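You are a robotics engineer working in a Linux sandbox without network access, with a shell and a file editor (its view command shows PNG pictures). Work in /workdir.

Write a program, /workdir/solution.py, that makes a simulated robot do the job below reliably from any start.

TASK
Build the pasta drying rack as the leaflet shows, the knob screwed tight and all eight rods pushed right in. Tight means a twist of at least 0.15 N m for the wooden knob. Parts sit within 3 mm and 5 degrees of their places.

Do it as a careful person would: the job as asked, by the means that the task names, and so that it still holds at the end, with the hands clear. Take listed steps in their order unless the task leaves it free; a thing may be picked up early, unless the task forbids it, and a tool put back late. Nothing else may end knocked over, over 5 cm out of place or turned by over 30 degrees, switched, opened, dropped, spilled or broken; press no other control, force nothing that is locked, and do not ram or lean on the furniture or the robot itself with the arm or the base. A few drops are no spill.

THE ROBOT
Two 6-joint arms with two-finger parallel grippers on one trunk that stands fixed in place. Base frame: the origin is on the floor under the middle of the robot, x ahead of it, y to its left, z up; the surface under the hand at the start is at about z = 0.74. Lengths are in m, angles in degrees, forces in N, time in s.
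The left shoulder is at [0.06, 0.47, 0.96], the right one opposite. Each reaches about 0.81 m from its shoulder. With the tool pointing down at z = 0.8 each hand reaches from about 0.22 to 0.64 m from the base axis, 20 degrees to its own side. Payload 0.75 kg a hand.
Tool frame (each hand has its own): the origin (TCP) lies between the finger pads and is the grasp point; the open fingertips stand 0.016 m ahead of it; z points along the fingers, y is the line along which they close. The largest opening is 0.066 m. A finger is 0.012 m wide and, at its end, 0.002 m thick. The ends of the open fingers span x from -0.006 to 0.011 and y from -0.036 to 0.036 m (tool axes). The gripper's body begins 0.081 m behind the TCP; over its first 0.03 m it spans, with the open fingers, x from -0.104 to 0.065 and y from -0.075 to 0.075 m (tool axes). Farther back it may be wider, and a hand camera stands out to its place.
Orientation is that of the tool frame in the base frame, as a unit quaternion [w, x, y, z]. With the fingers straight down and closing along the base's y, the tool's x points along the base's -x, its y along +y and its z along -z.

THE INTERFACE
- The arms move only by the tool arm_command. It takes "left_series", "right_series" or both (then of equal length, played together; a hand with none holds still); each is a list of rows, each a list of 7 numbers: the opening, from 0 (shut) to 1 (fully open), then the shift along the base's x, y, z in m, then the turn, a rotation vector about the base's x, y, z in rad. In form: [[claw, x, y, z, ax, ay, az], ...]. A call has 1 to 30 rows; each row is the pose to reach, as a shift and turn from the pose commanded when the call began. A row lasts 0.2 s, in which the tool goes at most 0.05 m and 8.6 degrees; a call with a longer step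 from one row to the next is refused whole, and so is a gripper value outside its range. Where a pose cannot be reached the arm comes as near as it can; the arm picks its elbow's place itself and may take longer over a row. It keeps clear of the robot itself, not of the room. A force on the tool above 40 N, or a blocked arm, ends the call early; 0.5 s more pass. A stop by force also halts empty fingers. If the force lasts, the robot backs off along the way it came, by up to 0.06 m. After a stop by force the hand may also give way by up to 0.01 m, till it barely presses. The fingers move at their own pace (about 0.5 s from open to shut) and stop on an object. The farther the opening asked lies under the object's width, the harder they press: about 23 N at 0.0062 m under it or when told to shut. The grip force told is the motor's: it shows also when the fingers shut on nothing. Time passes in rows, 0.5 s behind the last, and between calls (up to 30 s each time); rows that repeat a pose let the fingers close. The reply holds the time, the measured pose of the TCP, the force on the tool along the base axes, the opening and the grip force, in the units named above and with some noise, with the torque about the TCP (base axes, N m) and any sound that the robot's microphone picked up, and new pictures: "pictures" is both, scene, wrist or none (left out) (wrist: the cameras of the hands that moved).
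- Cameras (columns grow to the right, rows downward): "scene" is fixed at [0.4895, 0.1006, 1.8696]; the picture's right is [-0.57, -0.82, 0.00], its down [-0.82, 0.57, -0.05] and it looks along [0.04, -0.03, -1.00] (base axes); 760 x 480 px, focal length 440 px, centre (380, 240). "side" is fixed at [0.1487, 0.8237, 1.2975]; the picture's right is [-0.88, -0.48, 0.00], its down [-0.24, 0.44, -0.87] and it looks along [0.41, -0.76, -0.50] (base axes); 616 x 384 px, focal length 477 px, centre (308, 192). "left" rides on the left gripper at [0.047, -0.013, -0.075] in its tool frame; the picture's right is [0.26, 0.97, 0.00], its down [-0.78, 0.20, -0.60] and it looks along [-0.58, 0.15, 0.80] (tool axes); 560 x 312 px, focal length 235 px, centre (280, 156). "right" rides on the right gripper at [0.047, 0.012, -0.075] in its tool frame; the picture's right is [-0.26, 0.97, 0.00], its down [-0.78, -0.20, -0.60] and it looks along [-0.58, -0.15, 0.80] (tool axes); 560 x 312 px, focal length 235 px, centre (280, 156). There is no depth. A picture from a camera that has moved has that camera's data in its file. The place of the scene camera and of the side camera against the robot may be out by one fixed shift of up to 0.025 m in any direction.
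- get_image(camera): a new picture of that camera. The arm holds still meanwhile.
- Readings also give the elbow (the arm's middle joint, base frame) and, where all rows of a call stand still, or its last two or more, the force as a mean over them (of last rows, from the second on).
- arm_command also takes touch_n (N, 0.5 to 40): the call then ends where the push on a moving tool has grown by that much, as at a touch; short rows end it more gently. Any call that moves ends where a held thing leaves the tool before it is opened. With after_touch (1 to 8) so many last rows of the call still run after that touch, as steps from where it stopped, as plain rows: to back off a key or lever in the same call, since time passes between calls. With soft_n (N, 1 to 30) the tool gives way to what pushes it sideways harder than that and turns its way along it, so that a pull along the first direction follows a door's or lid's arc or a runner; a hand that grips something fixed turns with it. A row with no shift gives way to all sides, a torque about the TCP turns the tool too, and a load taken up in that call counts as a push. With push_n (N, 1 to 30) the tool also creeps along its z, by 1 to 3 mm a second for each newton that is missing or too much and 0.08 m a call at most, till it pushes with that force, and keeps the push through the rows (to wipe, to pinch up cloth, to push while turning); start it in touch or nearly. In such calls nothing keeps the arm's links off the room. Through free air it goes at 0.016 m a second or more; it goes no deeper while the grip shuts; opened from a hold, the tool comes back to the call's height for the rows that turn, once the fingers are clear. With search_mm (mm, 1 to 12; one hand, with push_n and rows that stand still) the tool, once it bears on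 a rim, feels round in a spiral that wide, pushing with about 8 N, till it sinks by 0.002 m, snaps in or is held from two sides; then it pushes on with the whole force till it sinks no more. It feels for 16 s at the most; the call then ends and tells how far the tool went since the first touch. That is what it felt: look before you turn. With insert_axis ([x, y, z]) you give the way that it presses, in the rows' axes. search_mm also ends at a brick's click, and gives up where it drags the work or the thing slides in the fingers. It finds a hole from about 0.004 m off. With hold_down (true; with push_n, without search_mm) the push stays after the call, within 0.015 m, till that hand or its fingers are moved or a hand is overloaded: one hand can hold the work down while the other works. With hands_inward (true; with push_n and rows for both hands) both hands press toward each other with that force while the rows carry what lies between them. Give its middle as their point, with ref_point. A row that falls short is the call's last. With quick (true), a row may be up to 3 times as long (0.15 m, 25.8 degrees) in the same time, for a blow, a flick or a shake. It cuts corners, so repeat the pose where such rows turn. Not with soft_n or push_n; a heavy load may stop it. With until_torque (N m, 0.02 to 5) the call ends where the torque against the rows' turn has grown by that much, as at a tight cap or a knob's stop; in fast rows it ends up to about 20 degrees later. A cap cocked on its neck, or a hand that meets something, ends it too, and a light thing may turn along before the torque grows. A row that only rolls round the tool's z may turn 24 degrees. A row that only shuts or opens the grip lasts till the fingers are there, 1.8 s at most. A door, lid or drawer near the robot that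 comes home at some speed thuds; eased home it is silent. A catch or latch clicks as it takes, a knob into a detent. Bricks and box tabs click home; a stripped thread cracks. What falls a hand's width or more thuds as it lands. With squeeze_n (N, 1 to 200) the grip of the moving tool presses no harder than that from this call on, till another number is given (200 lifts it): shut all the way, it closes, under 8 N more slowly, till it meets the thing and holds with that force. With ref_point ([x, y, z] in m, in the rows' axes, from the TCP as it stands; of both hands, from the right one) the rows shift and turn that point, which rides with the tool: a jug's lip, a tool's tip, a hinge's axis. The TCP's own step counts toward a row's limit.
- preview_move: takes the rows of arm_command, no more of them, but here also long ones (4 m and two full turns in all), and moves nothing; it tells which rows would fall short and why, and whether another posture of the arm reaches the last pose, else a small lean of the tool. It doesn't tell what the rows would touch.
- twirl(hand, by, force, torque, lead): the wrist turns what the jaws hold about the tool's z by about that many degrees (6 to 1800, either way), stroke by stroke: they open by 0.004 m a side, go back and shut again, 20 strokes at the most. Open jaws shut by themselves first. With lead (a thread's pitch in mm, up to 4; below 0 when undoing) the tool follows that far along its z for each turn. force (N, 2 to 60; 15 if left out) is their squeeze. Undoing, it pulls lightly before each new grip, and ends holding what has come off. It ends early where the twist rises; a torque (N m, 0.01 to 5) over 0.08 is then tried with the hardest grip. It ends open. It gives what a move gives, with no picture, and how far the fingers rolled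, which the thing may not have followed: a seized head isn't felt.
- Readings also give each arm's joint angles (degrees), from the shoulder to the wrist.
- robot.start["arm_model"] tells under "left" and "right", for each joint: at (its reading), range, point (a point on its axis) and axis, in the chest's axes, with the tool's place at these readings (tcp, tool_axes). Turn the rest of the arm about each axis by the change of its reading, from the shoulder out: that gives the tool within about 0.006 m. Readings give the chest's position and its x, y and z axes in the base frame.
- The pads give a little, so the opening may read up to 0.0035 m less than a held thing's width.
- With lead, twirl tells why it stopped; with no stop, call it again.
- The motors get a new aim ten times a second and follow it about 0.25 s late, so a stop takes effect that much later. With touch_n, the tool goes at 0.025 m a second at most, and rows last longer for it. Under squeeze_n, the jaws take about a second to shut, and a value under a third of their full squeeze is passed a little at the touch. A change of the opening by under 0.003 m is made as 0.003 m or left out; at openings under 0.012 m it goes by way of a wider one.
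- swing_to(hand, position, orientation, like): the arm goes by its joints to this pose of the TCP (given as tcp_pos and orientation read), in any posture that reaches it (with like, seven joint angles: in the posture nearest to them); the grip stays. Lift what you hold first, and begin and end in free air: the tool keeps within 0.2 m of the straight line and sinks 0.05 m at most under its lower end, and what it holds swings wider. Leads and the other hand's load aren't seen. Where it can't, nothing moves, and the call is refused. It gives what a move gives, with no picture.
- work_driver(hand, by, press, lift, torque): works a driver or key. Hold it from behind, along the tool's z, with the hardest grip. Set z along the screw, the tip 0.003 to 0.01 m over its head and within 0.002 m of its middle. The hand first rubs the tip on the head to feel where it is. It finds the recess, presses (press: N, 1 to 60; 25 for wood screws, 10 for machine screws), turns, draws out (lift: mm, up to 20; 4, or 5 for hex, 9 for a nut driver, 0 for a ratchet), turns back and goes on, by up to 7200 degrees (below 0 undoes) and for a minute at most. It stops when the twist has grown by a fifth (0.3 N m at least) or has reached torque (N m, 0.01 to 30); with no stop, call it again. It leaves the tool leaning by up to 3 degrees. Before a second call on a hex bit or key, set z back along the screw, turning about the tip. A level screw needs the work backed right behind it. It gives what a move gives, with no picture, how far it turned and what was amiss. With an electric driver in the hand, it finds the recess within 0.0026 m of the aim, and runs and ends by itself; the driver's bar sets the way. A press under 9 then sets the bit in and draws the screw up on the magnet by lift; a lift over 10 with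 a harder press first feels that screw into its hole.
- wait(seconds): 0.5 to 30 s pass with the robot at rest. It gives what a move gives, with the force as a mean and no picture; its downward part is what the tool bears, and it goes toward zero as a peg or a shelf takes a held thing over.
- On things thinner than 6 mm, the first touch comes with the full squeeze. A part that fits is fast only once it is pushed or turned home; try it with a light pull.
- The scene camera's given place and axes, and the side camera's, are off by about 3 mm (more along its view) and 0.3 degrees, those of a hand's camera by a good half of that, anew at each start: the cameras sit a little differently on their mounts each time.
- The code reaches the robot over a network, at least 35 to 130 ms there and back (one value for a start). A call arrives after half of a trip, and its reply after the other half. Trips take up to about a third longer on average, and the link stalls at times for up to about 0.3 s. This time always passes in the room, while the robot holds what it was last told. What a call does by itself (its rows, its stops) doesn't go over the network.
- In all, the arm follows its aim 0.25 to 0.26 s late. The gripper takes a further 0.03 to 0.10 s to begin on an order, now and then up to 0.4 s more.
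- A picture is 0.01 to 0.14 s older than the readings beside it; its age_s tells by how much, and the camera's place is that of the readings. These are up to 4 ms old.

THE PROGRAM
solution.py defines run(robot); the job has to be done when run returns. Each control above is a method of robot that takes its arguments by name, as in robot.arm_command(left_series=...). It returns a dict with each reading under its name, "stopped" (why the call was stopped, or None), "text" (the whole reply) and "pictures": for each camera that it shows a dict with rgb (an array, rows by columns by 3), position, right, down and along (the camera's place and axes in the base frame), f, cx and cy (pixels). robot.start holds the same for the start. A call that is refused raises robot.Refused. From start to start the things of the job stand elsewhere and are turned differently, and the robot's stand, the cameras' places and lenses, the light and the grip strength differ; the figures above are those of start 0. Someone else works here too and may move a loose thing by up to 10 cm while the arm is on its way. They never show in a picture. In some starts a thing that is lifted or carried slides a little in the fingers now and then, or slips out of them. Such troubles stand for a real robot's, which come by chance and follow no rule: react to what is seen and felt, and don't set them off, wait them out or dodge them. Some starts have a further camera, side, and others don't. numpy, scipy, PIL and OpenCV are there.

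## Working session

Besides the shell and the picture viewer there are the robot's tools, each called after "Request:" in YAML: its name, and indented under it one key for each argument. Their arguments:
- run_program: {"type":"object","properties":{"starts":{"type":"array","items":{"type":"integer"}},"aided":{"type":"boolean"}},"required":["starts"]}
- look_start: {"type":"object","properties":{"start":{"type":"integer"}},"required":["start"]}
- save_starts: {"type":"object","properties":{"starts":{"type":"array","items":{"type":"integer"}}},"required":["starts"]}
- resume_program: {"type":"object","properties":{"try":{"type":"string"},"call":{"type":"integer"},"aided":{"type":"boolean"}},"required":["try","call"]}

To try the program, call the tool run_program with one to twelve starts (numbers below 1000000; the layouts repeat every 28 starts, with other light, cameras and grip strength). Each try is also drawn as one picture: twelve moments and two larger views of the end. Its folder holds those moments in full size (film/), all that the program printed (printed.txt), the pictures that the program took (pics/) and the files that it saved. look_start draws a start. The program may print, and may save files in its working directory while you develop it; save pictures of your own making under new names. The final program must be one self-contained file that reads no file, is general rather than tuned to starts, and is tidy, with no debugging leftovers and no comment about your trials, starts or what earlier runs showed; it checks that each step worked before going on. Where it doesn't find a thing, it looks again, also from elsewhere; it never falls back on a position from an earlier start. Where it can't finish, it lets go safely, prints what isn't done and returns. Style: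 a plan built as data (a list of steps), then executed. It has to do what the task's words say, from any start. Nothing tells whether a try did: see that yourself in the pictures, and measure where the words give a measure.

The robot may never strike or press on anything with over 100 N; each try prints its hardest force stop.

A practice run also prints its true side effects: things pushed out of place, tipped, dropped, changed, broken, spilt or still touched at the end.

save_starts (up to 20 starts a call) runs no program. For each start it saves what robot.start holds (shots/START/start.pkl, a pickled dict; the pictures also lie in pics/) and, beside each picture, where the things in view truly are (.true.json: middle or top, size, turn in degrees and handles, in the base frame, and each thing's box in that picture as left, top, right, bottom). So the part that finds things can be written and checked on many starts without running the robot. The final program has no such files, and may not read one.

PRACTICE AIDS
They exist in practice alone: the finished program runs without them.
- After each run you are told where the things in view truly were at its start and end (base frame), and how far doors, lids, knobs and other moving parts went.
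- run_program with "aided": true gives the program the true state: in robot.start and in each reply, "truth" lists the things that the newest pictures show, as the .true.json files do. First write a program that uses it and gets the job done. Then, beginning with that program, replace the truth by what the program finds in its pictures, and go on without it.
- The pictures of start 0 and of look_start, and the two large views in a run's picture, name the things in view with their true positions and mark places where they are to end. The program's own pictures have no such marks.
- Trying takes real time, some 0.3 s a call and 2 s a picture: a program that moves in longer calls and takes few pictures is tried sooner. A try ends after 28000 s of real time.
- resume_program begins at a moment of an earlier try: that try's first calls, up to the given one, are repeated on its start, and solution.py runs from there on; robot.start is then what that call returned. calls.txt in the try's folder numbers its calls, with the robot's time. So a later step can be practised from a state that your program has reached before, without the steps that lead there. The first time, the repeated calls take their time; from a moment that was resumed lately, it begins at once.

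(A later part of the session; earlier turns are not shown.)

View /workdir/runs/045_start354/film.png

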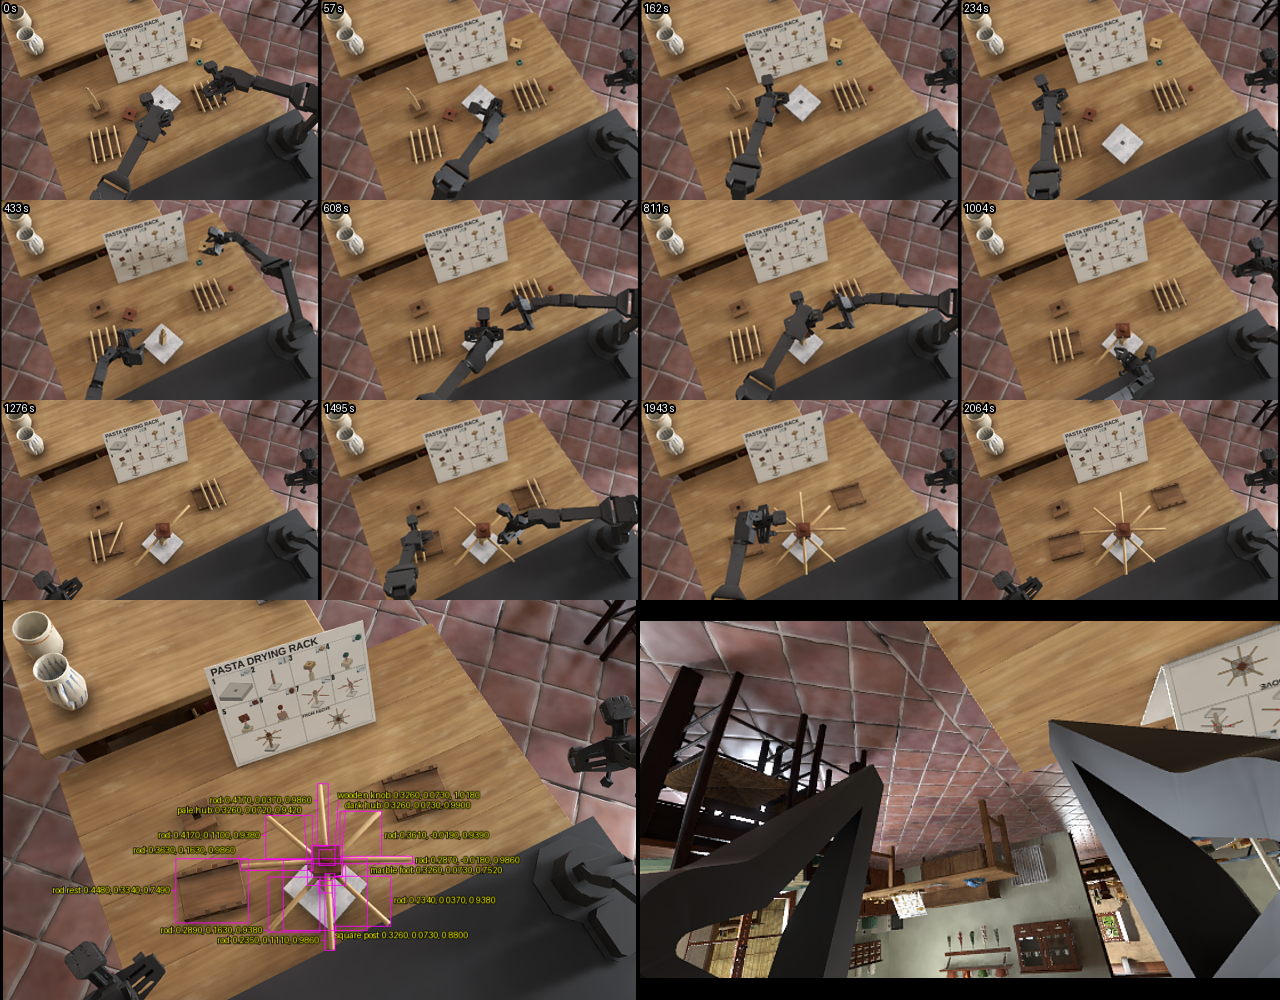

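```bash
cd /workdir; sed -n 1,59p dev/src/10_arm.py; cat dev/src/45_search.py dev/src/50_calibrate.py
```

```text
# ---------------------------------------------------------------- the arms

MOVING_JOINTS = [0, 1, 3, 4, 5, 6]
FULL_OPENING = 0.066
STIFFNESS = np.array([160, 265, 300, 70, 130, 20])


class Chain:
    """Kinematics of one arm, from the robot's own arm model."""

    def __init__(self, start, hand):
        model = start["arm_model"][hand]
        points = np.array(model["point"]) + np.round(start["chest position"], 3)
        self.shoulder = points[1]
        self.sense = model["axis"][0][2]
        upper = points[3] - points[1]
        self.upper = norm(upper)
        self.fore = norm(points[5] - points[3])
        self.hand = norm(np.array(model["tcp"]) - model["point"][5])
        self.crook = np.arcsin(upper[:2] @ rz(self.sense * model["at"][0] * DEG)[:2, 0] / self.upper)
        self.crook -= model["at"][1] * DEG
        self.low, self.high = np.array(model["range"])[MOVING_JOINTS].T * DEG

    def frames(self, q):
        """The tool's pose, a point on each joint's axis, and the axes."""
        waist = rz(self.sense * q[0])
        elbow = self.shoulder + waist @ ry(q[1] + self.crook)[:, 2] * self.upper
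        fore = waist @ ry(q[1] + q[2])
        wrist = elbow + fore[:, 2] * self.fore
        rolled = fore @ rz(self.sense * q[3])
        R = rolled @ ry(q[4]) @ rz(self.sense * q[5])
        points = np.array([self.shoulder, self.shoulder, elbow, wrist, wrist, wrist])
        axes = np.array([self.sense * UP, waist[:, 1], waist[:, 1], self.sense * fore[:, 2],
                         rolled[:, 1], self.sense * R[:, 2]])
        return Pose(wrist + R[:, 2] * self.hand, R), points, axes

    def pose(self, q):
        return self.frames(q)[0]

    def jacobian(self, q, point):
        _, points, axes = self.frames(q)
        return np.hstack([np.cross(axes, point - points), axes]).T

    def posture(self, pose):
        """The joint angles that reach the pose with the elbow up and the wrist bent forward; or None."""
        wrist = pose.p - pose.R[:, 2] * self.hand - self.shoulder
        reach = norm(wrist)
        if not 0.1 < reach < self.upper + self.fore - 0.002:
            return None
        azimuth = heading(wrist)
        slope = np.arccos(wrist[2] / reach)
        upper = slope - np.arccos((self.upper ** 2 + reach ** 2 - self.fore ** 2) / (2 * self.upper * reach))
        fore = slope + np.arccos((self.fore ** 2 + reach ** 2 - self.upper ** 2) / (2 * self.fore * reach))
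        M = (rz(azimuth) @ ry(fore)).T @ pose.R
        q = np.array([self.sense * azimuth, upper - self.crook, fore - upper + self.crook,
                      self.sense * np.arctan2(M[1, 2], M[0, 2]), np.arccos(np.clip(M[2, 2], -1, 1)),
                      self.sense * np.arctan2(M[2, 1], -M[2, 0])])


# ---------------------------------------------------------------- searching the table

WORK_AREA = np.array([(0.22, -0.72), (0.95, 0.72)])
ANY = 9.0


def tint(brightness, redness, yellowness):
    """Ranges of a colour's brightness, red over green and green over blue, as logarithms against the table's."""
    return np.array([brightness, redness, yellowness]).T


PALE = tint((0.2, ANY), (-0.17, -0.03), (-0.2, 0.03))
REDDISH = tint((-1.0, 0.0), (0.17, 0.45), (-0.2, 0.25))
BORE = tint((-ANY, -0.8), (-ANY, ANY), (-ANY, ANY)), Shape().box(0.003, 0.003, HUB_HEIGHT - 0.004, HUB_HEIGHT - 0.003)
COLOURS = {
    "leaflet": [(tint((-0.2, ANY), (-0.27, -0.13), (-0.4, -0.2)), None)],
    "foot": [(tint((0.2, ANY), (-0.3, -0.2), (-0.45, -0.3)), None)],
    "spacer": [(tint((-0.8, 0.5), (-0.9, -0.36), (-0.45, -0.15)), None)],
    "pale hub": [(PALE, None), BORE], "dark hub": [(REDDISH, None), BORE],
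    "knob": [(tint((-1.4, 0.45), (0.28, 0.6), (-0.2, 0.55)), None)],
    "rods on rest": [(PALE, None)], "rod": [(PALE, None)], "post": [(PALE, None)],
    "post in holder": [
        (tint((-0.45, -0.15), (0.035, 0.11), (-0.07, 0.08)), Shape().box(HOLDER_HALF, HOLDER_HALF, 0.029, 0.03)),
        (tint((-0.3, ANY), (-0.2, -0.02), (-0.2, 0.15)), Shape().box(0.008, 0.008, 0.06, 0.25)),
        (tint((-1.0, ANY), (-0.35, -0.13), (-0.5, -0.24)), Shape().box(0.001, 0.001, 0.273, 0.279))],
}


def tints(view):
    tint = np.log(view.image + 4) @ TINTING
    points = np.array([(x, y, TABLE) for x in np.arange(0.28, 0.75, 0.01) for y in np.arange(-0.5, 0.5, 0.01)])
    pixels = view.project(points)
    x, y = pixels[view.shows(pixels) & ~hidden(view.camera.p, points, view.solids)].round().astype(int).T
    return tint - np.median(tint[y, x], 0) if len(x) > 50 else np.zeros_like(tint)


def uncovered(view):
    """Where nothing that is known is in the way."""
    clear = view.clear.copy()
    for at, half in view.solids:
        corners = at(half * list(itertools.product((1, -1), repeat=3)))
        if view.camera.local(corners)[:, 2].min() > 0.02:
            cv2.fillConvexPoly(clear, cv2.convexHull(view.project(corners).round().astype(np.int32)), 0)
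    return clear > 0


class Search:
    """Looks all over the table in one view for a kind of thing in one way of lying, by its colours and its edges."""

    def __init__(self, view, kind, resting=Pose()):
        self.view, self.kind, self.resting = view, kind, resting
        self.random = random = np.random.default_rng(0)
        self.clear, seen = uncovered(view), tints(view)
        shape = Shape().add(SHAPES[kind], resting)
        self.size = max(half.max() for _, half in shape.bulk)
        self.patches = []
        for (low, high), part in COLOURS[kind][:None if resting.lean < 0.3 else 1]:
            apart = (seen - np.clip(seen, low, high)) / (0.1, 0.025, 0.04)
            likeness = np.where(self.clear, np.exp(-0.5 * (apart ** 2).sum(2)), 0.25)
            self.patches.append((cv2.dilate(likeness, None) if self.patches else likeness, self.within(part or shape)))
        points = self.patches[0][1]
        around = points + unit(random.normal(size=points.shape) * (1, 1, 0)) * 0.018
        self.around = around[np.linalg.norm(around[:, None, :2] - points[:, :2], axis=2).min(1) > 0.009][:70]
        lengths = np.linalg.norm(shape.edges[:, 1] - shape.edges[:, 0], axis=1)
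        chosen = random.choice(len(lengths), 200 if shape.sharp.mean() > 0.6 else 600, p=lengths / lengths.sum())
        a, b, *self.faces = shape.edges[chosen].transpose(1, 0, 2)
        self.points, self.ways, self.sharp = a + (b - a) * random.random((len(a), 1)), unit(b - a), shape.sharp[chosen]

    def within(self, shape):
        areas = np.array([np.sort(half)[1:].prod() for _, half in shape.solids])
        boxes = [shape.solids[i] for i in self.random.choice(len(areas), 1500, p=areas / areas.sum())]
        return np.array([at(half * self.random.uniform(-1, 1, 3)) for at, half in boxes])

    def pixels(self, points, places):
        """Where the points show when the thing is at each of the places (x, y, z, yaw)."""
        cos, sin, (x, y, z) = np.cos(places[:, 3:]), np.sin(places[:, 3:]), points.T
        return self.view.project(places[:, None, :3] + np.stack([cos * x - sin * y, sin * x + cos * y, z + 0 * cos], 2))

    def cells(self, pixels):
        columns, rows = np.clip(pixels + 0.5, 0, np.array(self.clear.shape[::-1]) - 1).astype(int).transpose(2, 0, 1)
        return rows, columns

    def shown(self, point):
        """The share of the thing that nothing hides when it is at the point."""
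        return self.clear[self.cells(self.pixels(self.patches[0][1], np.r_[point, 0][None]))].mean()

    def contrast(self, places):
        """How much better the colours suit in the thing than round it."""
        shares = [likeness[self.cells(self.pixels(points[:20 if i else 80], places))].mean(1)
                  for i, (likeness, points) in enumerate(self.patches)]
        shares[0] -= self.patches[0][0][self.cells(self.pixels(self.around, places))].mean(1) / len(shares)
        return np.prod(np.maximum(shares, 0) + 0.05, 0) ** (1 / len(shares))

    def edginess(self, places, reach):
        """The share of the thing's edges that have an edge of the picture near them."""
        (x, y, z), cos, sin = (self.view.camera.p - places[:, :3]).T, np.cos(places[:, 3]), np.sin(places[:, 3])
        eyes = np.c_[cos * x + sin * y, cos * y - sin * x, z]
        one, other = (eyes @ face.T - (self.points * face).sum(1) for face in self.faces)
        shown = np.where(self.sharp, np.maximum(one, other) > 0, one * other < 0)
        pixels = self.pixels(self.points, places)
        along, cells = self.pixels(self.points + 0.001 * self.ways, places) - pixels, self.cells(pixels)
        layers = np.round(np.arctan2(-along[..., 0], along[..., 1]) / (np.pi / 8)).astype(int) % 8
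        nearness = np.where(self.clear[cells], self.view.edge_map(reach)[(layers, *cells)], 0.3)
        return (nearness * shown).sum(1) / (shown.sum(1) + 1)

    def best(self, area=WORK_AREA, heights=lambda places: TABLE):
        """How well the likeliest pose suits the view, from 0 to 2, and that pose; by a narrowing random search."""
        yaw = 50 * DEG if self.kind == "leaflet" else np.pi
        count = int(np.clip(60000 * np.prod(area[1] - area[0]), 3000, 60000))
        places = self.random.uniform((*area[0], 0, -yaw), (*area[1], 0, yaw), (count, 4))
        places[:, 2] = heights(places[:, :2])
        scores = np.concatenate([self.contrast(part) for part in np.array_split(places, 20)])
        places = places[np.argsort(-scores)[:count // 30]]
        for reach, step in ((4, 0.01), (4, 0.006), (2, 0.004), (2, 0.002), (1, 0.001), (1, 0)):
            places[:, :2] = np.clip(places[:, :2], *area)
            places[:, 2] = heights(places[:, :2])
            scores = self.contrast(places) + self.edginess(places, reach)
            order, best = np.argsort(-scores), []
            while len(order) and len(best) < 12:
                best.append(order[0])
                order = order[np.linalg.norm(places[order, :2] - places[order[0], :2], axis=1) > 0.012]
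            leaders = places[best]
            jitter = self.random.normal(size=(120, len(best), 4)) * np.geomspace(0.05, 5, 120)[:, None, None]
            places = (leaders + jitter * step * np.array([1, 1, 0, 0.7 / self.size])).reshape(-1, 4)
        if self.sharp.mean() < 0.6 or self.kind == "leaflet":
            return scores.max(), Pose(leaders[0, :3], rz(leaders[0, 3])) @ self.resting
        leaders = leaders[scores[best] > 0.7 * scores.max()][:5]
        return max((self.polished(place + (0, 0, 0, spin * DEG)) for place in leaders for spin in (0, 30, -30)),
                   key=lambda found: found[0])

    def polished(self, place):
        start = Pose(place[:3], rz(place[3])) @ self.resting
        guess = Guess(start, terms=[(Unknown(spread(3, 0.1, 0.1, min(10, 0.6 / self.size))), carried(Pose(R=start.R)))])
        match = Fit([(self.view, Guess(self.view.camera), [(self.kind, SHAPES[self.kind], guess)])]).search(2).match
        pose = guess.pose() @ self.resting.inv()
        return self.contrast(np.r_[pose.p, pose.yaw][None])[0] + match.get(self.kind, 0), guess.pose()


# ---------------------------------------------------------------- finding the arms' and cameras' errors

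ZERO_SPREAD = np.array([1.2, 0.6, 0.6, 3.0, 1.8, 3.0]) * DEG
ARM_SPREAD = np.r_[ZERO_SPREAD, np.full(3, 0.003)]
OVERHEAD_SPREAD = spread(13, 13, 0.35, 0.35)


def by_arm_errors(arm, view):
    """How the hand camera's pose changes with the joints' zeros and the arm's place."""
    camera = view.camera
    J = np.c_[arm.chain.jacobian(view.joints[arm.name], camera.p - arm.shift), np.eye(6, 3)]
    return np.kron(np.eye(2), camera.R.T) @ J


class Calibration:
    """Looks at the things with all cameras and finds what makes the pictures agree."""

    SIGHTS = [("foot", 0, 10, 0, 0.24), ("rest", 0, 15, 0, 0.2), ("foot", 25, 35, -30, 0.17),
              ("foot", -30, 30, 70, 0.2), ("foot", -35, 45, 150, 0.22), ("rest", -20, 5, -80, 0.17),
              ("rest", 30, 30, 40, 0.2), ("rest", 0, 40, 150, 0.22), ("foot", 0, 20, -60, 0.28)]

    def __init__(self, world):
        self.world, self.shots = world, []
        self.marks = [thing for thing in world.things.values() if thing.kind != "leaflet" and not thing.missing]
        self.doubt = np.diag(np.r_[ARM_SPREAD, ARM_SPREAD, 0.013, 0.013] ** 2)

    def find_mount(self, hand, shots):
        """The hand camera's place, from the fingers in its pictures."""
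        mount = Guess(self.world.told_mounts[hand], spread(1.6, 3.0, 0.17, 0.17))
        sightings = [(View(shot.picture, mount.base), mount,
                      [("fingers", finger_shape(shot.openings[hand]), Guess(Pose()))]) for shot in shots]
        if Fit(sightings).search().match.get("fingers", 0) > 0.4:
            self.world.mounts[hand] = mount.pose()

    def locate_camera(self, shot):
        """Searches for the things in one picture and learns from it; tells whether they were there."""
        world, arm = self.world, self.world.arms[shot.name]
        view = world.view(shot)
        H = np.zeros((6, 20))
        first = 9 * HANDS.index(arm.name)
        H[:, first:first + 9] = by_arm_errors(arm, view)
        H[:3, 18:] = -view.camera.R.T[:, :2]
        noise = np.diag(spread(2.5, 4, 0.5, 0.4) ** 2)
        step, root = Unknown(np.ones(6)), np.linalg.cholesky(H @ self.doubt @ H.T + noise)
        camera = Guess(view.camera, terms=[(step, root)])
        Fit([world.sighting(view, camera, {thing: Guess(thing.pose) for thing in self.marks})]).search(6)
        fit = Fit([world.sighting(view, camera, lying(self.marks, spread(3, 0.05, 0.02, 2)))])
        fit.refine((6, 4, 3, 2))
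        note("cal view", shot.name, round(fit.score), step.value, {str(k): round(v, 2) for k, v in fit.match.items()})
        keep_fit(fit, "cal")
        if fit.score < 40:
            return False
        gain = self.doubt @ H.T @ np.linalg.inv(H @ self.doubt @ H.T + noise + root @ step.doubt @ root.T)
        change = gain @ root @ step.value
        self.doubt -= gain @ H @ self.doubt
        for i, each in enumerate(world.arms.values()):
            each.correct(change[9 * i:9 * i + 9])
        world.overhead = world.overhead.shifted((*change[18:], 0))
        for thing in world.things.values():
            thing.place = thing.place.shifted((*change[18:], 0))
        return True

    def adjust(self, reaches):
        """Fits the arms' errors, the overhead camera and the things to all pictures at once."""
        world = self.world
        errors = {hand: Unknown(ARM_SPREAD) for hand in HANDS}
        for hand, arm in world.arms.items():
            errors[hand].expected = -np.r_[arm.zero, arm.shift]
        overhead = Guess(world.overhead, OVERHEAD_SPREAD)
        overhead.own.expected = world.overhead.step_to(camera_pose(self.shots[0].picture))
        guesses = lying(self.marks, spread(4, 0.05, 0.02, 3))
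        sightings = []
        for view in map(world.view, self.shots):
            camera = overhead if view.name == "scene" else Guess(
                view.camera, VIEW_JITTER, terms=[(errors[view.name], by_arm_errors(world.arms[view.name], view))])
            sightings.append(world.sighting(view, camera, guesses))
        Fit(sightings).refine(reaches)
        for hand, arm in world.arms.items():
            arm.correct(errors[hand].value)
        before, world.overhead = world.overhead, overhead.pose()
        for thing in world.things.values():
            ray = world.overhead.R @ before.local(thing.pose.p)
            seen = Pose(world.overhead.p + ray * (thing.pose.p[2] - world.overhead.p[2]) / ray[2], thing.pose.R)
            thing.place = guesses[thing].pose() if thing in guesses else seen
        note("adjust", {h: ((a.zero / DEG).round(2).tolist(), (a.shift * 1e3).round(1).tolist()) for h, a in world.arms.items()})

    def run(self, overview):
        world = self.world
        self.shots = [overview]
        for arm in world.arms.values():
            shots = [world.shoot(arm.name)]
            self.find_mount(arm.name, shots)
            for kind, *direction in self.SIGHTS:
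                if sum(shot.name == arm.name for shot in self.shots) < 6:
                    point = min((thing.pose.p for thing in world.all(kind)), key=lambda p: norm(p - arm.chain.shoulder))
                    shot = world.sight(arm, point, *direction)
                    shots += [shot] if shot else []
                    self.shots += [shot] if shot and self.locate_camera(shot) else []
            self.find_mount(arm.name, shots)
            world.park(arm)
            if sum(shot.name == arm.name for shot in self.shots) < 3:
                raise Trouble(f"the {arm.name} camera does not find the parts")
            self.adjust((8, 6, 4, 3, 2))
        self.adjust((4, 3, 2, 2))
```

```bash
cd /workdir; cat dev/src/20_shapes.py dev/src/35_space.py
```

```text
# ---------------------------------------------------------------- what the parts look like

BEVEL = 0.0002


def placed(pose, boxes):
    return [(pose @ at, half) for at, half in boxes]


class Shape:
    """The edges of a thing and boxes round its bulk, in its own axes."""

    def __init__(self):
        self.edges, self.sharp = np.zeros((0, 4, 3)), np.zeros(0, bool)
        self.solids, self.bulk = [], []

    def line(self, a, b, face, other_face, sharp=True):
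        """An edge between two faces; one that is not sharp shows only where it is the outline."""
        self.edges = np.append(self.edges, [[a, b, face, other_face]], 0)
        self.sharp = np.append(self.sharp, sharp)
        return self

    def fill(self, at, half, core=1.0):
        """A box round some of the bulk; its core hides what lies behind it."""
        self.bulk.append((at, np.array(half)))
        self.solids.append((at, np.array(half) * core))
        return self

    def box(self, hx, hy, low, high, at=Pose()):
        self.fill(at @ Pose((0, 0, (low + high) / 2)), (hx, hy, (high - low) / 2))
        hx, hy = hx - BEVEL, hy - BEVEL
        corners = [(hx, hy), (-hx, hy), (-hx, -hy), (hx, -hy)]
        sides = np.array([EY, -EX, -EY, EX]) @ at.R.T
        up = at.R[:, 2]
        for i, (a, b) in enumerate(zip(corners, corners[1:] + corners[:1])):
            self.line(at((*a, high)), at((*b, high)), sides[i], up)
            self.line(at((*a, low)), at((*a, high)), sides[i], sides[i - 1])
            self.line(at((*a, low)), at((*b, low)), sides[i], -up)
        return self

    def rim(self, at, radius, corners):
        """The mouth of a hole, seen from the side that the z of 'at' points to."""
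        angles = (np.arange(corners + 1) + 0.5) * 2 * np.pi / corners
        points = at(np.c_[np.cos(angles), np.sin(angles), 0 * angles] * radius / np.cos(np.pi / corners))
            self.line(a, b, at.R[:, 2], at.R[:, 2])
        return self

    def lathe(self, profile, facets=24):
        """A turned piece, from its radii and heights going up."""
        points = np.array([(0, 0, profile[0][1])] + [(r, 0, z) for r, z in profile] + [(0, 0, profile[-1][1])])
        normals = unit(np.cross(EY, np.diff(points, axis=0)))
        for angle, i in itertools.product(np.arange(facets) * 2 * np.pi / facets, range(1, len(profile) + 1)):
            here, before, between, after = (rz(angle + step * np.pi / facets) for step in (0, -1, 1, 2))
            self.line(here @ points[i], after @ points[i], between @ normals[i - 1], between @ normals[i],
                      sharp=normals[i - 1] @ normals[i] < 0.7)
            if i < len(profile):
                self.line(here @ points[i], here @ points[i + 1], before @ normals[i], between @ normals[i],
                          sharp=False)
        for ((r, low), (s, high)), angle in itertools.product(zip(profile, profile[1:]), np.arange(3) * np.pi / 3):
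            half = np.array([0.87 * min(r, s), 0.5 * min(r, s), (high - low) / 2 + 0.0003])
            self.solids.append((Pose((0, 0, (low + high) / 2), rz(angle)), half))
        radius, low, high = points[:, 0].max(), profile[0][1], profile[-1][1]
        self.bulk.append((Pose((0, 0, (low + high) / 2)), np.array([radius, radius, (high - low) / 2])))
        return self

    def add(self, shape, at):
        self.edges = np.append(self.edges, np.concatenate([at(shape.edges[:, :2]), shape.edges[:, 2:] @ at.R.T], 1), 0)
        self.sharp = np.append(self.sharp, shape.sharp)
        self.solids += placed(at, shape.solids)
        self.bulk += placed(at, shape.bulk)
        return self

    def outline(self, eye, gap):
        """Points on the edges that face the eye, 'gap' radians apart, their directions, and the points per edge."""
        sight = unit(eye - self.edges[:, 0])
        one, other = (sight * self.edges[:, 2]).sum(1), (sight * self.edges[:, 3]).sum(1)
        a, b = self.edges[np.where(self.sharp, np.maximum(one, other) > 0.04, one * other < 0), :2].transpose(1, 0, 2)
        sight = eye - (a + b) / 2
        counts = np.minimum(np.linalg.norm(np.cross(b - a, sight), axis=1) / (sight ** 2).sum(1) / gap, 60)
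        ends = np.cumsum(counts)
        marks = np.arange(0.5, counts.sum())
        edge = np.searchsorted(ends, marks)
        share = (ends[edge] - marks) / counts[edge]
        return b[edge] + (a - b)[edge] * share[:, None], unit(b - a)[edge], np.maximum(counts[edge], 4)


FOOT_HALF, FOOT_HEIGHT, SOCKET_HALF = 0.075, 0.024, 0.0094
POST_HALF, TENON_HALF, TENON_LENGTH, NECK_HALF = 0.012, 0.009, 0.019, 0.007
POST_SHOULDER, NECK_TOP, STUD_TOP, STUD_RADIUS = 0.165, 0.236, 0.251, 0.0024
HOLDER_HALF, HOLDER_HEIGHT = 0.04, 0.03
HUB_HALF, HUB_HEIGHT, BORE_HALF, ROD_HOLE = 0.03, 0.026, 0.0078, 0.0063
SPACER_HALF, SPACER_HEIGHT = 0.014, 0.022
KNOB_PROFILE = [(0.012, 0), (0.011, 0.006), (0.016, 0.012), (0.016, 0.023), (0.012, 0.029)]
ROD_RADIUS, ROD_LENGTH, ROD_DEPTH, ROD_REST_HEIGHT, ROD_PITCH = 0.006, 0.17, 0.017, 0.02, 0.04
ROD_END = [(ROD_RADIUS, ROD_LENGTH / 2 - 0.003), (ROD_RADIUS - 0.0015, ROD_LENGTH / 2)]


def bored(half, height, bore_turn=0.0):
    shape = Shape().box(half, half, 0, height)
    shape.rim(Pose((0, 0, height), rz(bore_turn)), BORE_HALF, 4)
    return shape.rim(Pose((0, 0, 0), rz(bore_turn) @ rx(np.pi)), BORE_HALF, 4)


def rod_hole(i):
    """The mouth of a hub's i-th hole, with z pointing out of it."""
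    return Pose(R=rz(i * np.pi / 2)) @ Pose((HUB_HALF, 0, HUB_HEIGHT / 2), ry(np.pi / 2))


def hub_shape(bore_turn):
    shape = bored(HUB_HALF, HUB_HEIGHT, bore_turn)
    for i in range(4):
        shape.rim(rod_hole(i), ROD_HOLE, 16)
    return shape


def finger_shape(opening):
    """The finger edges that the hand's own camera sees against the room."""
    shape = Shape()
    lines = np.array([[(5.8, 1.9, 23.2), (12.7, 14.7, -9.2)], [(3.7, 1.65, 20.85), (-1.7, 1.55, 20.55)],
                      [(-3.4, 1.4, 22.2), (-16.1, 4.7, -14.9)]]) / 1000
    for side, (a, b) in itertools.product((1, -1), lines + opening / 2 * EY):
        shape.line(a * (1, side, 1), b * (1, side, 1), -UP, -UP)
    return shape


FINGER_HULLS = [
    np.array([(7, 0.5, 23), (-5.5, 0.5, 23), (7, 3, 23), (-5.5, 3, 23), (20, 27, -40), (20, 5, -40),
              (-24, 6, -40), (-24, 27, -40), (-34, 6, -70), (-34, 27, -70)]) / 1000,
    np.array([(x, y, z) for x, z in ((20, -36), (24.5, -44), (24.5, -51), (21, -58), (15, -70), (0, -70))
              for y in (6, 28)]) / 1000]

SHAPES = {
    "foot": Shape().box(FOOT_HALF, FOOT_HALF, 0, FOOT_HEIGHT).rim(Pose((0, 0, FOOT_HEIGHT)), SOCKET_HALF, 4),
    "holder": Shape().box(HOLDER_HALF, HOLDER_HALF, 0, HOLDER_HEIGHT),
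    "post": Shape().box(TENON_HALF, TENON_HALF, -TENON_LENGTH, 0).box(POST_HALF, POST_HALF, 0, POST_SHOULDER)
                   .box(NECK_HALF, NECK_HALF, POST_SHOULDER, NECK_TOP)
                   .lathe([(STUD_RADIUS, NECK_TOP + 0.002), (STUD_RADIUS, STUD_TOP)], 12),
    "pale hub": hub_shape(0),
    "dark hub": hub_shape(np.pi / 4),
    "spacer": bored(SPACER_HALF, SPACER_HEIGHT),
    "knob": Shape().lathe(KNOB_PROFILE),
    "rod": Shape().lathe([(r, -z) for r, z in ROD_END[::-1]] + ROD_END),
    "leaflet": Shape().box(0.002, 0.21, 0, 0.32, Pose(R=ry(35 * DEG)))
                      .fill(Pose(R=ry(35 * DEG)) @ Pose((0.025, 0, 0.16)), (0.035, 0.218, 0.17), 0.05),
    "rest": Shape().fill(Pose((0, 0, 0.002)), (0.065, 0.08, 0.002))
                   .fill(Pose((0.06, 0, 0.009)), (0.006, 0.08, 0.009), 0.5)
                   .fill(Pose((-0.06, 0, 0.009)), (0.006, 0.08, 0.009), 0.5),
}
IN_HOLDER = Pose((0, 0, HOLDER_HEIGHT))
ON_REST = [Pose((0, (i - 1.5) * ROD_PITCH, ROD_REST_HEIGHT), ry(np.pi / 2)) for i in range(4)]
SHAPES["post in holder"] = Shape().add(SHAPES["holder"], Pose()).add(SHAPES["post"], IN_HOLDER)
SHAPES["rods on rest"] = functools.reduce(lambda shape, at: shape.add(SHAPES["rod"], at), ON_REST, Shape())


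# ---------------------------------------------------------------- keeping clear of things

def span(x, y, z):
    """A box from its limits in mm."""
    limits = np.array([sorted(x), sorted(y), sorted(z)]) / 1000
    return Pose(limits.mean(1)), (limits[:, 1] - limits[:, 0]) / 2


HAND_BODY = [span((-27, 27), (-76, 76), (-108, -78)), span((-33, 33), (-35, 35), (-215, -108)),
             span((-108, -52), (-24, 24), (-150, -96)), span((-52, -27), (-15, 15), (-150, -112)),
             span((27, 66), (-25, 25), (-104, -72))]
FINGER = [((-25, 25), (5, 29), (-78, -30)), ((-18, 17), (1, 22), (-30, -8)), ((-12, 12), (0, 14), (-8, 8)),
          ((-8, 8), (0, 8), (8, 15)), ((-6, 6), (0, 4), (15, 20))]


def finger_boxes(opening):
    return [span(x, side * (np.array(y) + opening * 500), z) for side in (1, -1) for x, y, z in FINGER]


def limb(a, b, half):
    z = unit(b - a)
    y = unit([-z[1], z[0] + 1e-9, 0])
    return Pose((a + b) / 2, np.array([skew(y) @ z, y, z]).T), np.array([half, half, norm(b - a) / 2 + 0.02])


def arm_boxes(arm, q, opening):
    """Boxes round the upper arm, the forearm, the hand's body and its fingers."""
    tool, points, _ = arm.chain.frames(q)
    points = points + arm.shift
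    return [limb(points[1], points[2], 0.05), limb(points[2], points[3], 0.038)] + \
        placed(tool.shifted(arm.shift), HAND_BODY + finger_boxes(opening))


def stacked(boxes):
    """The boxes' places, axes and half sizes as three arrays."""
    return [np.array(column) for column in zip(*((at.p, at.R, half) for at, half in boxes))]


def gaps_between(mine, theirs, most=0.08):
    """For each box of one stack, a lower bound on its distance from another stack; below 0 they overlap."""
    (p, R, a), (o, S, b) = mine, theirs
    beyond = np.maximum(np.abs(np.einsum("mij,nmi->nmj", S, p[:, None] - o)) - b, 0)
    i, j = np.nonzero(np.linalg.norm(beyond, axis=2) - np.linalg.norm(a, axis=1)[:, None] < most)
    A, B = R[i].transpose(0, 2, 1), S[j].transpose(0, 2, 1)
    crossed = A[:, :, None, [1, 2, 0]] * B[:, None, :, [2, 0, 1]] - A[:, :, None, [2, 0, 1]] * B[:, None, :, [1, 2, 0]]
    axes = np.concatenate([A, B, unit(crossed.reshape(-1, 9, 3) + 1e-9)], 1)
    widths = np.abs(axes @ R[i]) @ a[i][..., None] + np.abs(axes @ S[j]) @ b[j][..., None]
    apart = np.abs(axes @ (o[j] - p[i])[..., None]) - widths
    gaps = np.full(len(p), most)
    np.minimum.at(gaps, i, apart.max(1)[:, 0])
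    return gaps


def clearance(mine, theirs):
    """A lower bound on the distance between two lists of boxes."""
    return gaps_between(stacked(mine), stacked(theirs)).min()


class Space:
    """The room that one arm has, with its fingers at an opening and perhaps a load."""

    SWEEP = np.array([0.65, 0.65, 0.5, 0.25, 0.3, 0.15])

    def __init__(self, arm, opening, obstacles, load=()):
        self.arm = arm
        self.kit = stacked([(at, half + 0.006) for at, half in HAND_BODY] + finger_boxes(opening) + list(load))
        self.obstacles = stacked(obstacles)
        self.low = np.maximum(arm.chain.low + 7 * DEG, np.array([-100, -70, 24, -180, 12, -180]) * DEG) + arm.zero
        self.high = np.minimum(arm.chain.high - DEG, np.array([100, 90, 155, 168, 114, 168]) * DEG) + arm.zero

    def gaps(self, q):
        tool, points, axes = self.arm.chain.frames(q)
        points = points + self.arm.shift
        limbs = stacked([limb(points[1], points[2], 0.056), limb(points[2], points[3], 0.044)])
        kit = tool(self.kit[0]) + self.arm.shift, tool.R @ self.kit[1], self.kit[2]
        off_waist_axis = (points[3] - points[0]) @ np.cross(axes[1], UP) - 0.07
        return np.r_[gaps_between([np.concatenate(pair) for pair in zip(limbs, kit)], self.obstacles), off_waist_axis]

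    def gap(self, q):
        return self.gaps(q).min()

    def awkward(self, q):
        """How near the joints are to a straight wrist, a straight elbow or their limits."""
        shortfalls = np.r_[(30 * DEG - q[4]) / (10 * DEG), (58 * DEG - q[2]) / (14 * DEG),
                           1 - np.minimum(q - self.low, self.high - q) / (15 * DEG)]
        return float((np.maximum(shortfalls, 0) ** 2).sum())

    def rate(self, poses, least=0.0015, limit=np.inf):
        """The cost of passing through the poses, and the joint angles at each; or None."""
        chain = list(itertools.takewhile(self.allows, map(self.arm.posture, poses)))
        if len(chain) < len(poses) or np.abs(np.diff(chain, axis=0)).max(initial=0) > 1.3:
            return None
        cost = max(map(self.awkward, chain))
        if cost >= limit:
            return None
        gaps = np.min([self.gaps(q) for q in chain], 0)
        cost += (max(0, 0.02 - gaps[:2 + len(HAND_BODY)].min()) / 0.01) ** 2
        return (cost, chain) if gaps.min() > least and cost < limit else None

    def allows(self, q):
        return q is not None and bool(np.all(q > self.low) and np.all(q < self.high))

    def length(self, a, b):
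        return np.linalg.norm((b - a) * self.SWEEP, axis=-1)

    def advance(self, a, b, margin):
        """The share of the way from a to b that keeps the margin."""
        length, share, good = max(self.length(a, b), 1e-6), 0.0, 0.0
        while True:
            spare = self.gap(a + (b - a) * share) - margin(a + (b - a) * share)
            if spare < 0 or share == 1:
                return good if spare < 0 else 1.0
            good, share = share, min(1.0, share + max(0.7 * spare, 0.008) / length)

    def route(self, start, goal):
        """Joint angles to pass, in straight joint moves, with as much clearance as is to be had."""
        for room, growth, effort in ((0.025, 0.12, 250), (0.018, 0.05, 300), (0.01, 0.02, 600)):
            path = self.grow(start, goal, room, growth, effort)
            if path:
                return path
        raise Trouble(f"the {self.arm.name} arm finds no free way")

    def grow(self, start, goal, room, growth, effort):
        """A route by two random trees that grow together; or None."""
        ends = [(q, self.gap(q) - 0.002) for q in (start, goal)]

        def margin(q):
            return min(room, *(gap + growth * self.length(q, end) for end, gap in ends))

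        def cleared(a, b):
            return self.advance(a, b, margin) == 1

        if cleared(start, goal):
            return [start, goal]
        random = np.random.default_rng(1)
        trees = [[[start]], [[goal]]]
        for count in range(effort):
            grown, other = trees[count % 2], trees[1 - count % 2]
            middle = start + (goal - start) * random.random()
            aim = middle + random.normal(size=6) * random.uniform(0.02, 0.1 + count / 1000) / self.SWEEP
            aim, tips = np.clip(aim - (0, 0.15, 0, 0, 0, 0), self.low, self.high), []
            for tree in (grown, other):
                branch = tree[int(np.argmin(self.length(np.array([way[-1] for way in tree]), aim)))]
                share = self.advance(branch[-1], aim, margin)
                if share == 0:
                    break
                aim = branch[-1] + (aim - branch[-1]) * share
                tree.append(branch + [aim])
                tips.append(tree[-1])
            if len(tips) == 2 and share == 1:
                path = tips[0] + tips[1][-2::-1]
                return self.shortened(path if count % 2 == 0 else path[::-1], cleared, random)
        return None

    def shortened(self, path, cleared, random):
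        for _ in range(40):
            if len(path) > 2:
                i, j = sorted(random.choice(len(path) - 1, 2, replace=False))
                a, b = (path[k] + (path[k + 1] - path[k]) * np.clip(random.uniform(-0.5, 1.5), 0, 1) for k in (i, j))
                if cleared(a, b):
                    path = path[:i + 1] + [a, b] + path[j + 1:]
                    path = path[:1] + [q for before, q in zip(path, path[1:]) if self.length(before, q) > 1e-9]
        kept = path[:1]
        for q, after in zip(path[1:], path[2:]):
            if not cleared(kept[-1], after):
                kept.append(q)
        return kept + path[-1:]

    def travel(self, path):
        arm, run = self.arm, []
        for a, b in zip(path, path[1:]):
            count = int(max(self.length(a, b) / 0.04, np.abs(b - a).max() / (7 * DEG))) + 1
            run += [a + (b - a) * (i + 1) / count for i in range(count)]
        arm.force = np.zeros(3)
        arm.follow(run)
        if np.abs(arm.q - arm.aim).max() > 12 * DEG:
            arm.rest()
            raise Trouble(f"the {arm.name} arm was held up on its way")
```

```bash
cd /workdir; python3 dev/final.py; cp solution.py dev/final_046.py; grep -n "note(\|truth\|open(\|pickle\|# dev\|checkpoint" solution.py; ls runs | sed 's/.*_start//' | sort -n | uniq | tail -3; python3 -m py_compile solution.py && echo ok
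```

```text
unused top []
unused review {'places'}
unused put_down {'place'}
unused shift {'place'}
unused attrs set()
2717 lines; over 120: 0 over 130: 0
353
354
355
ok
```

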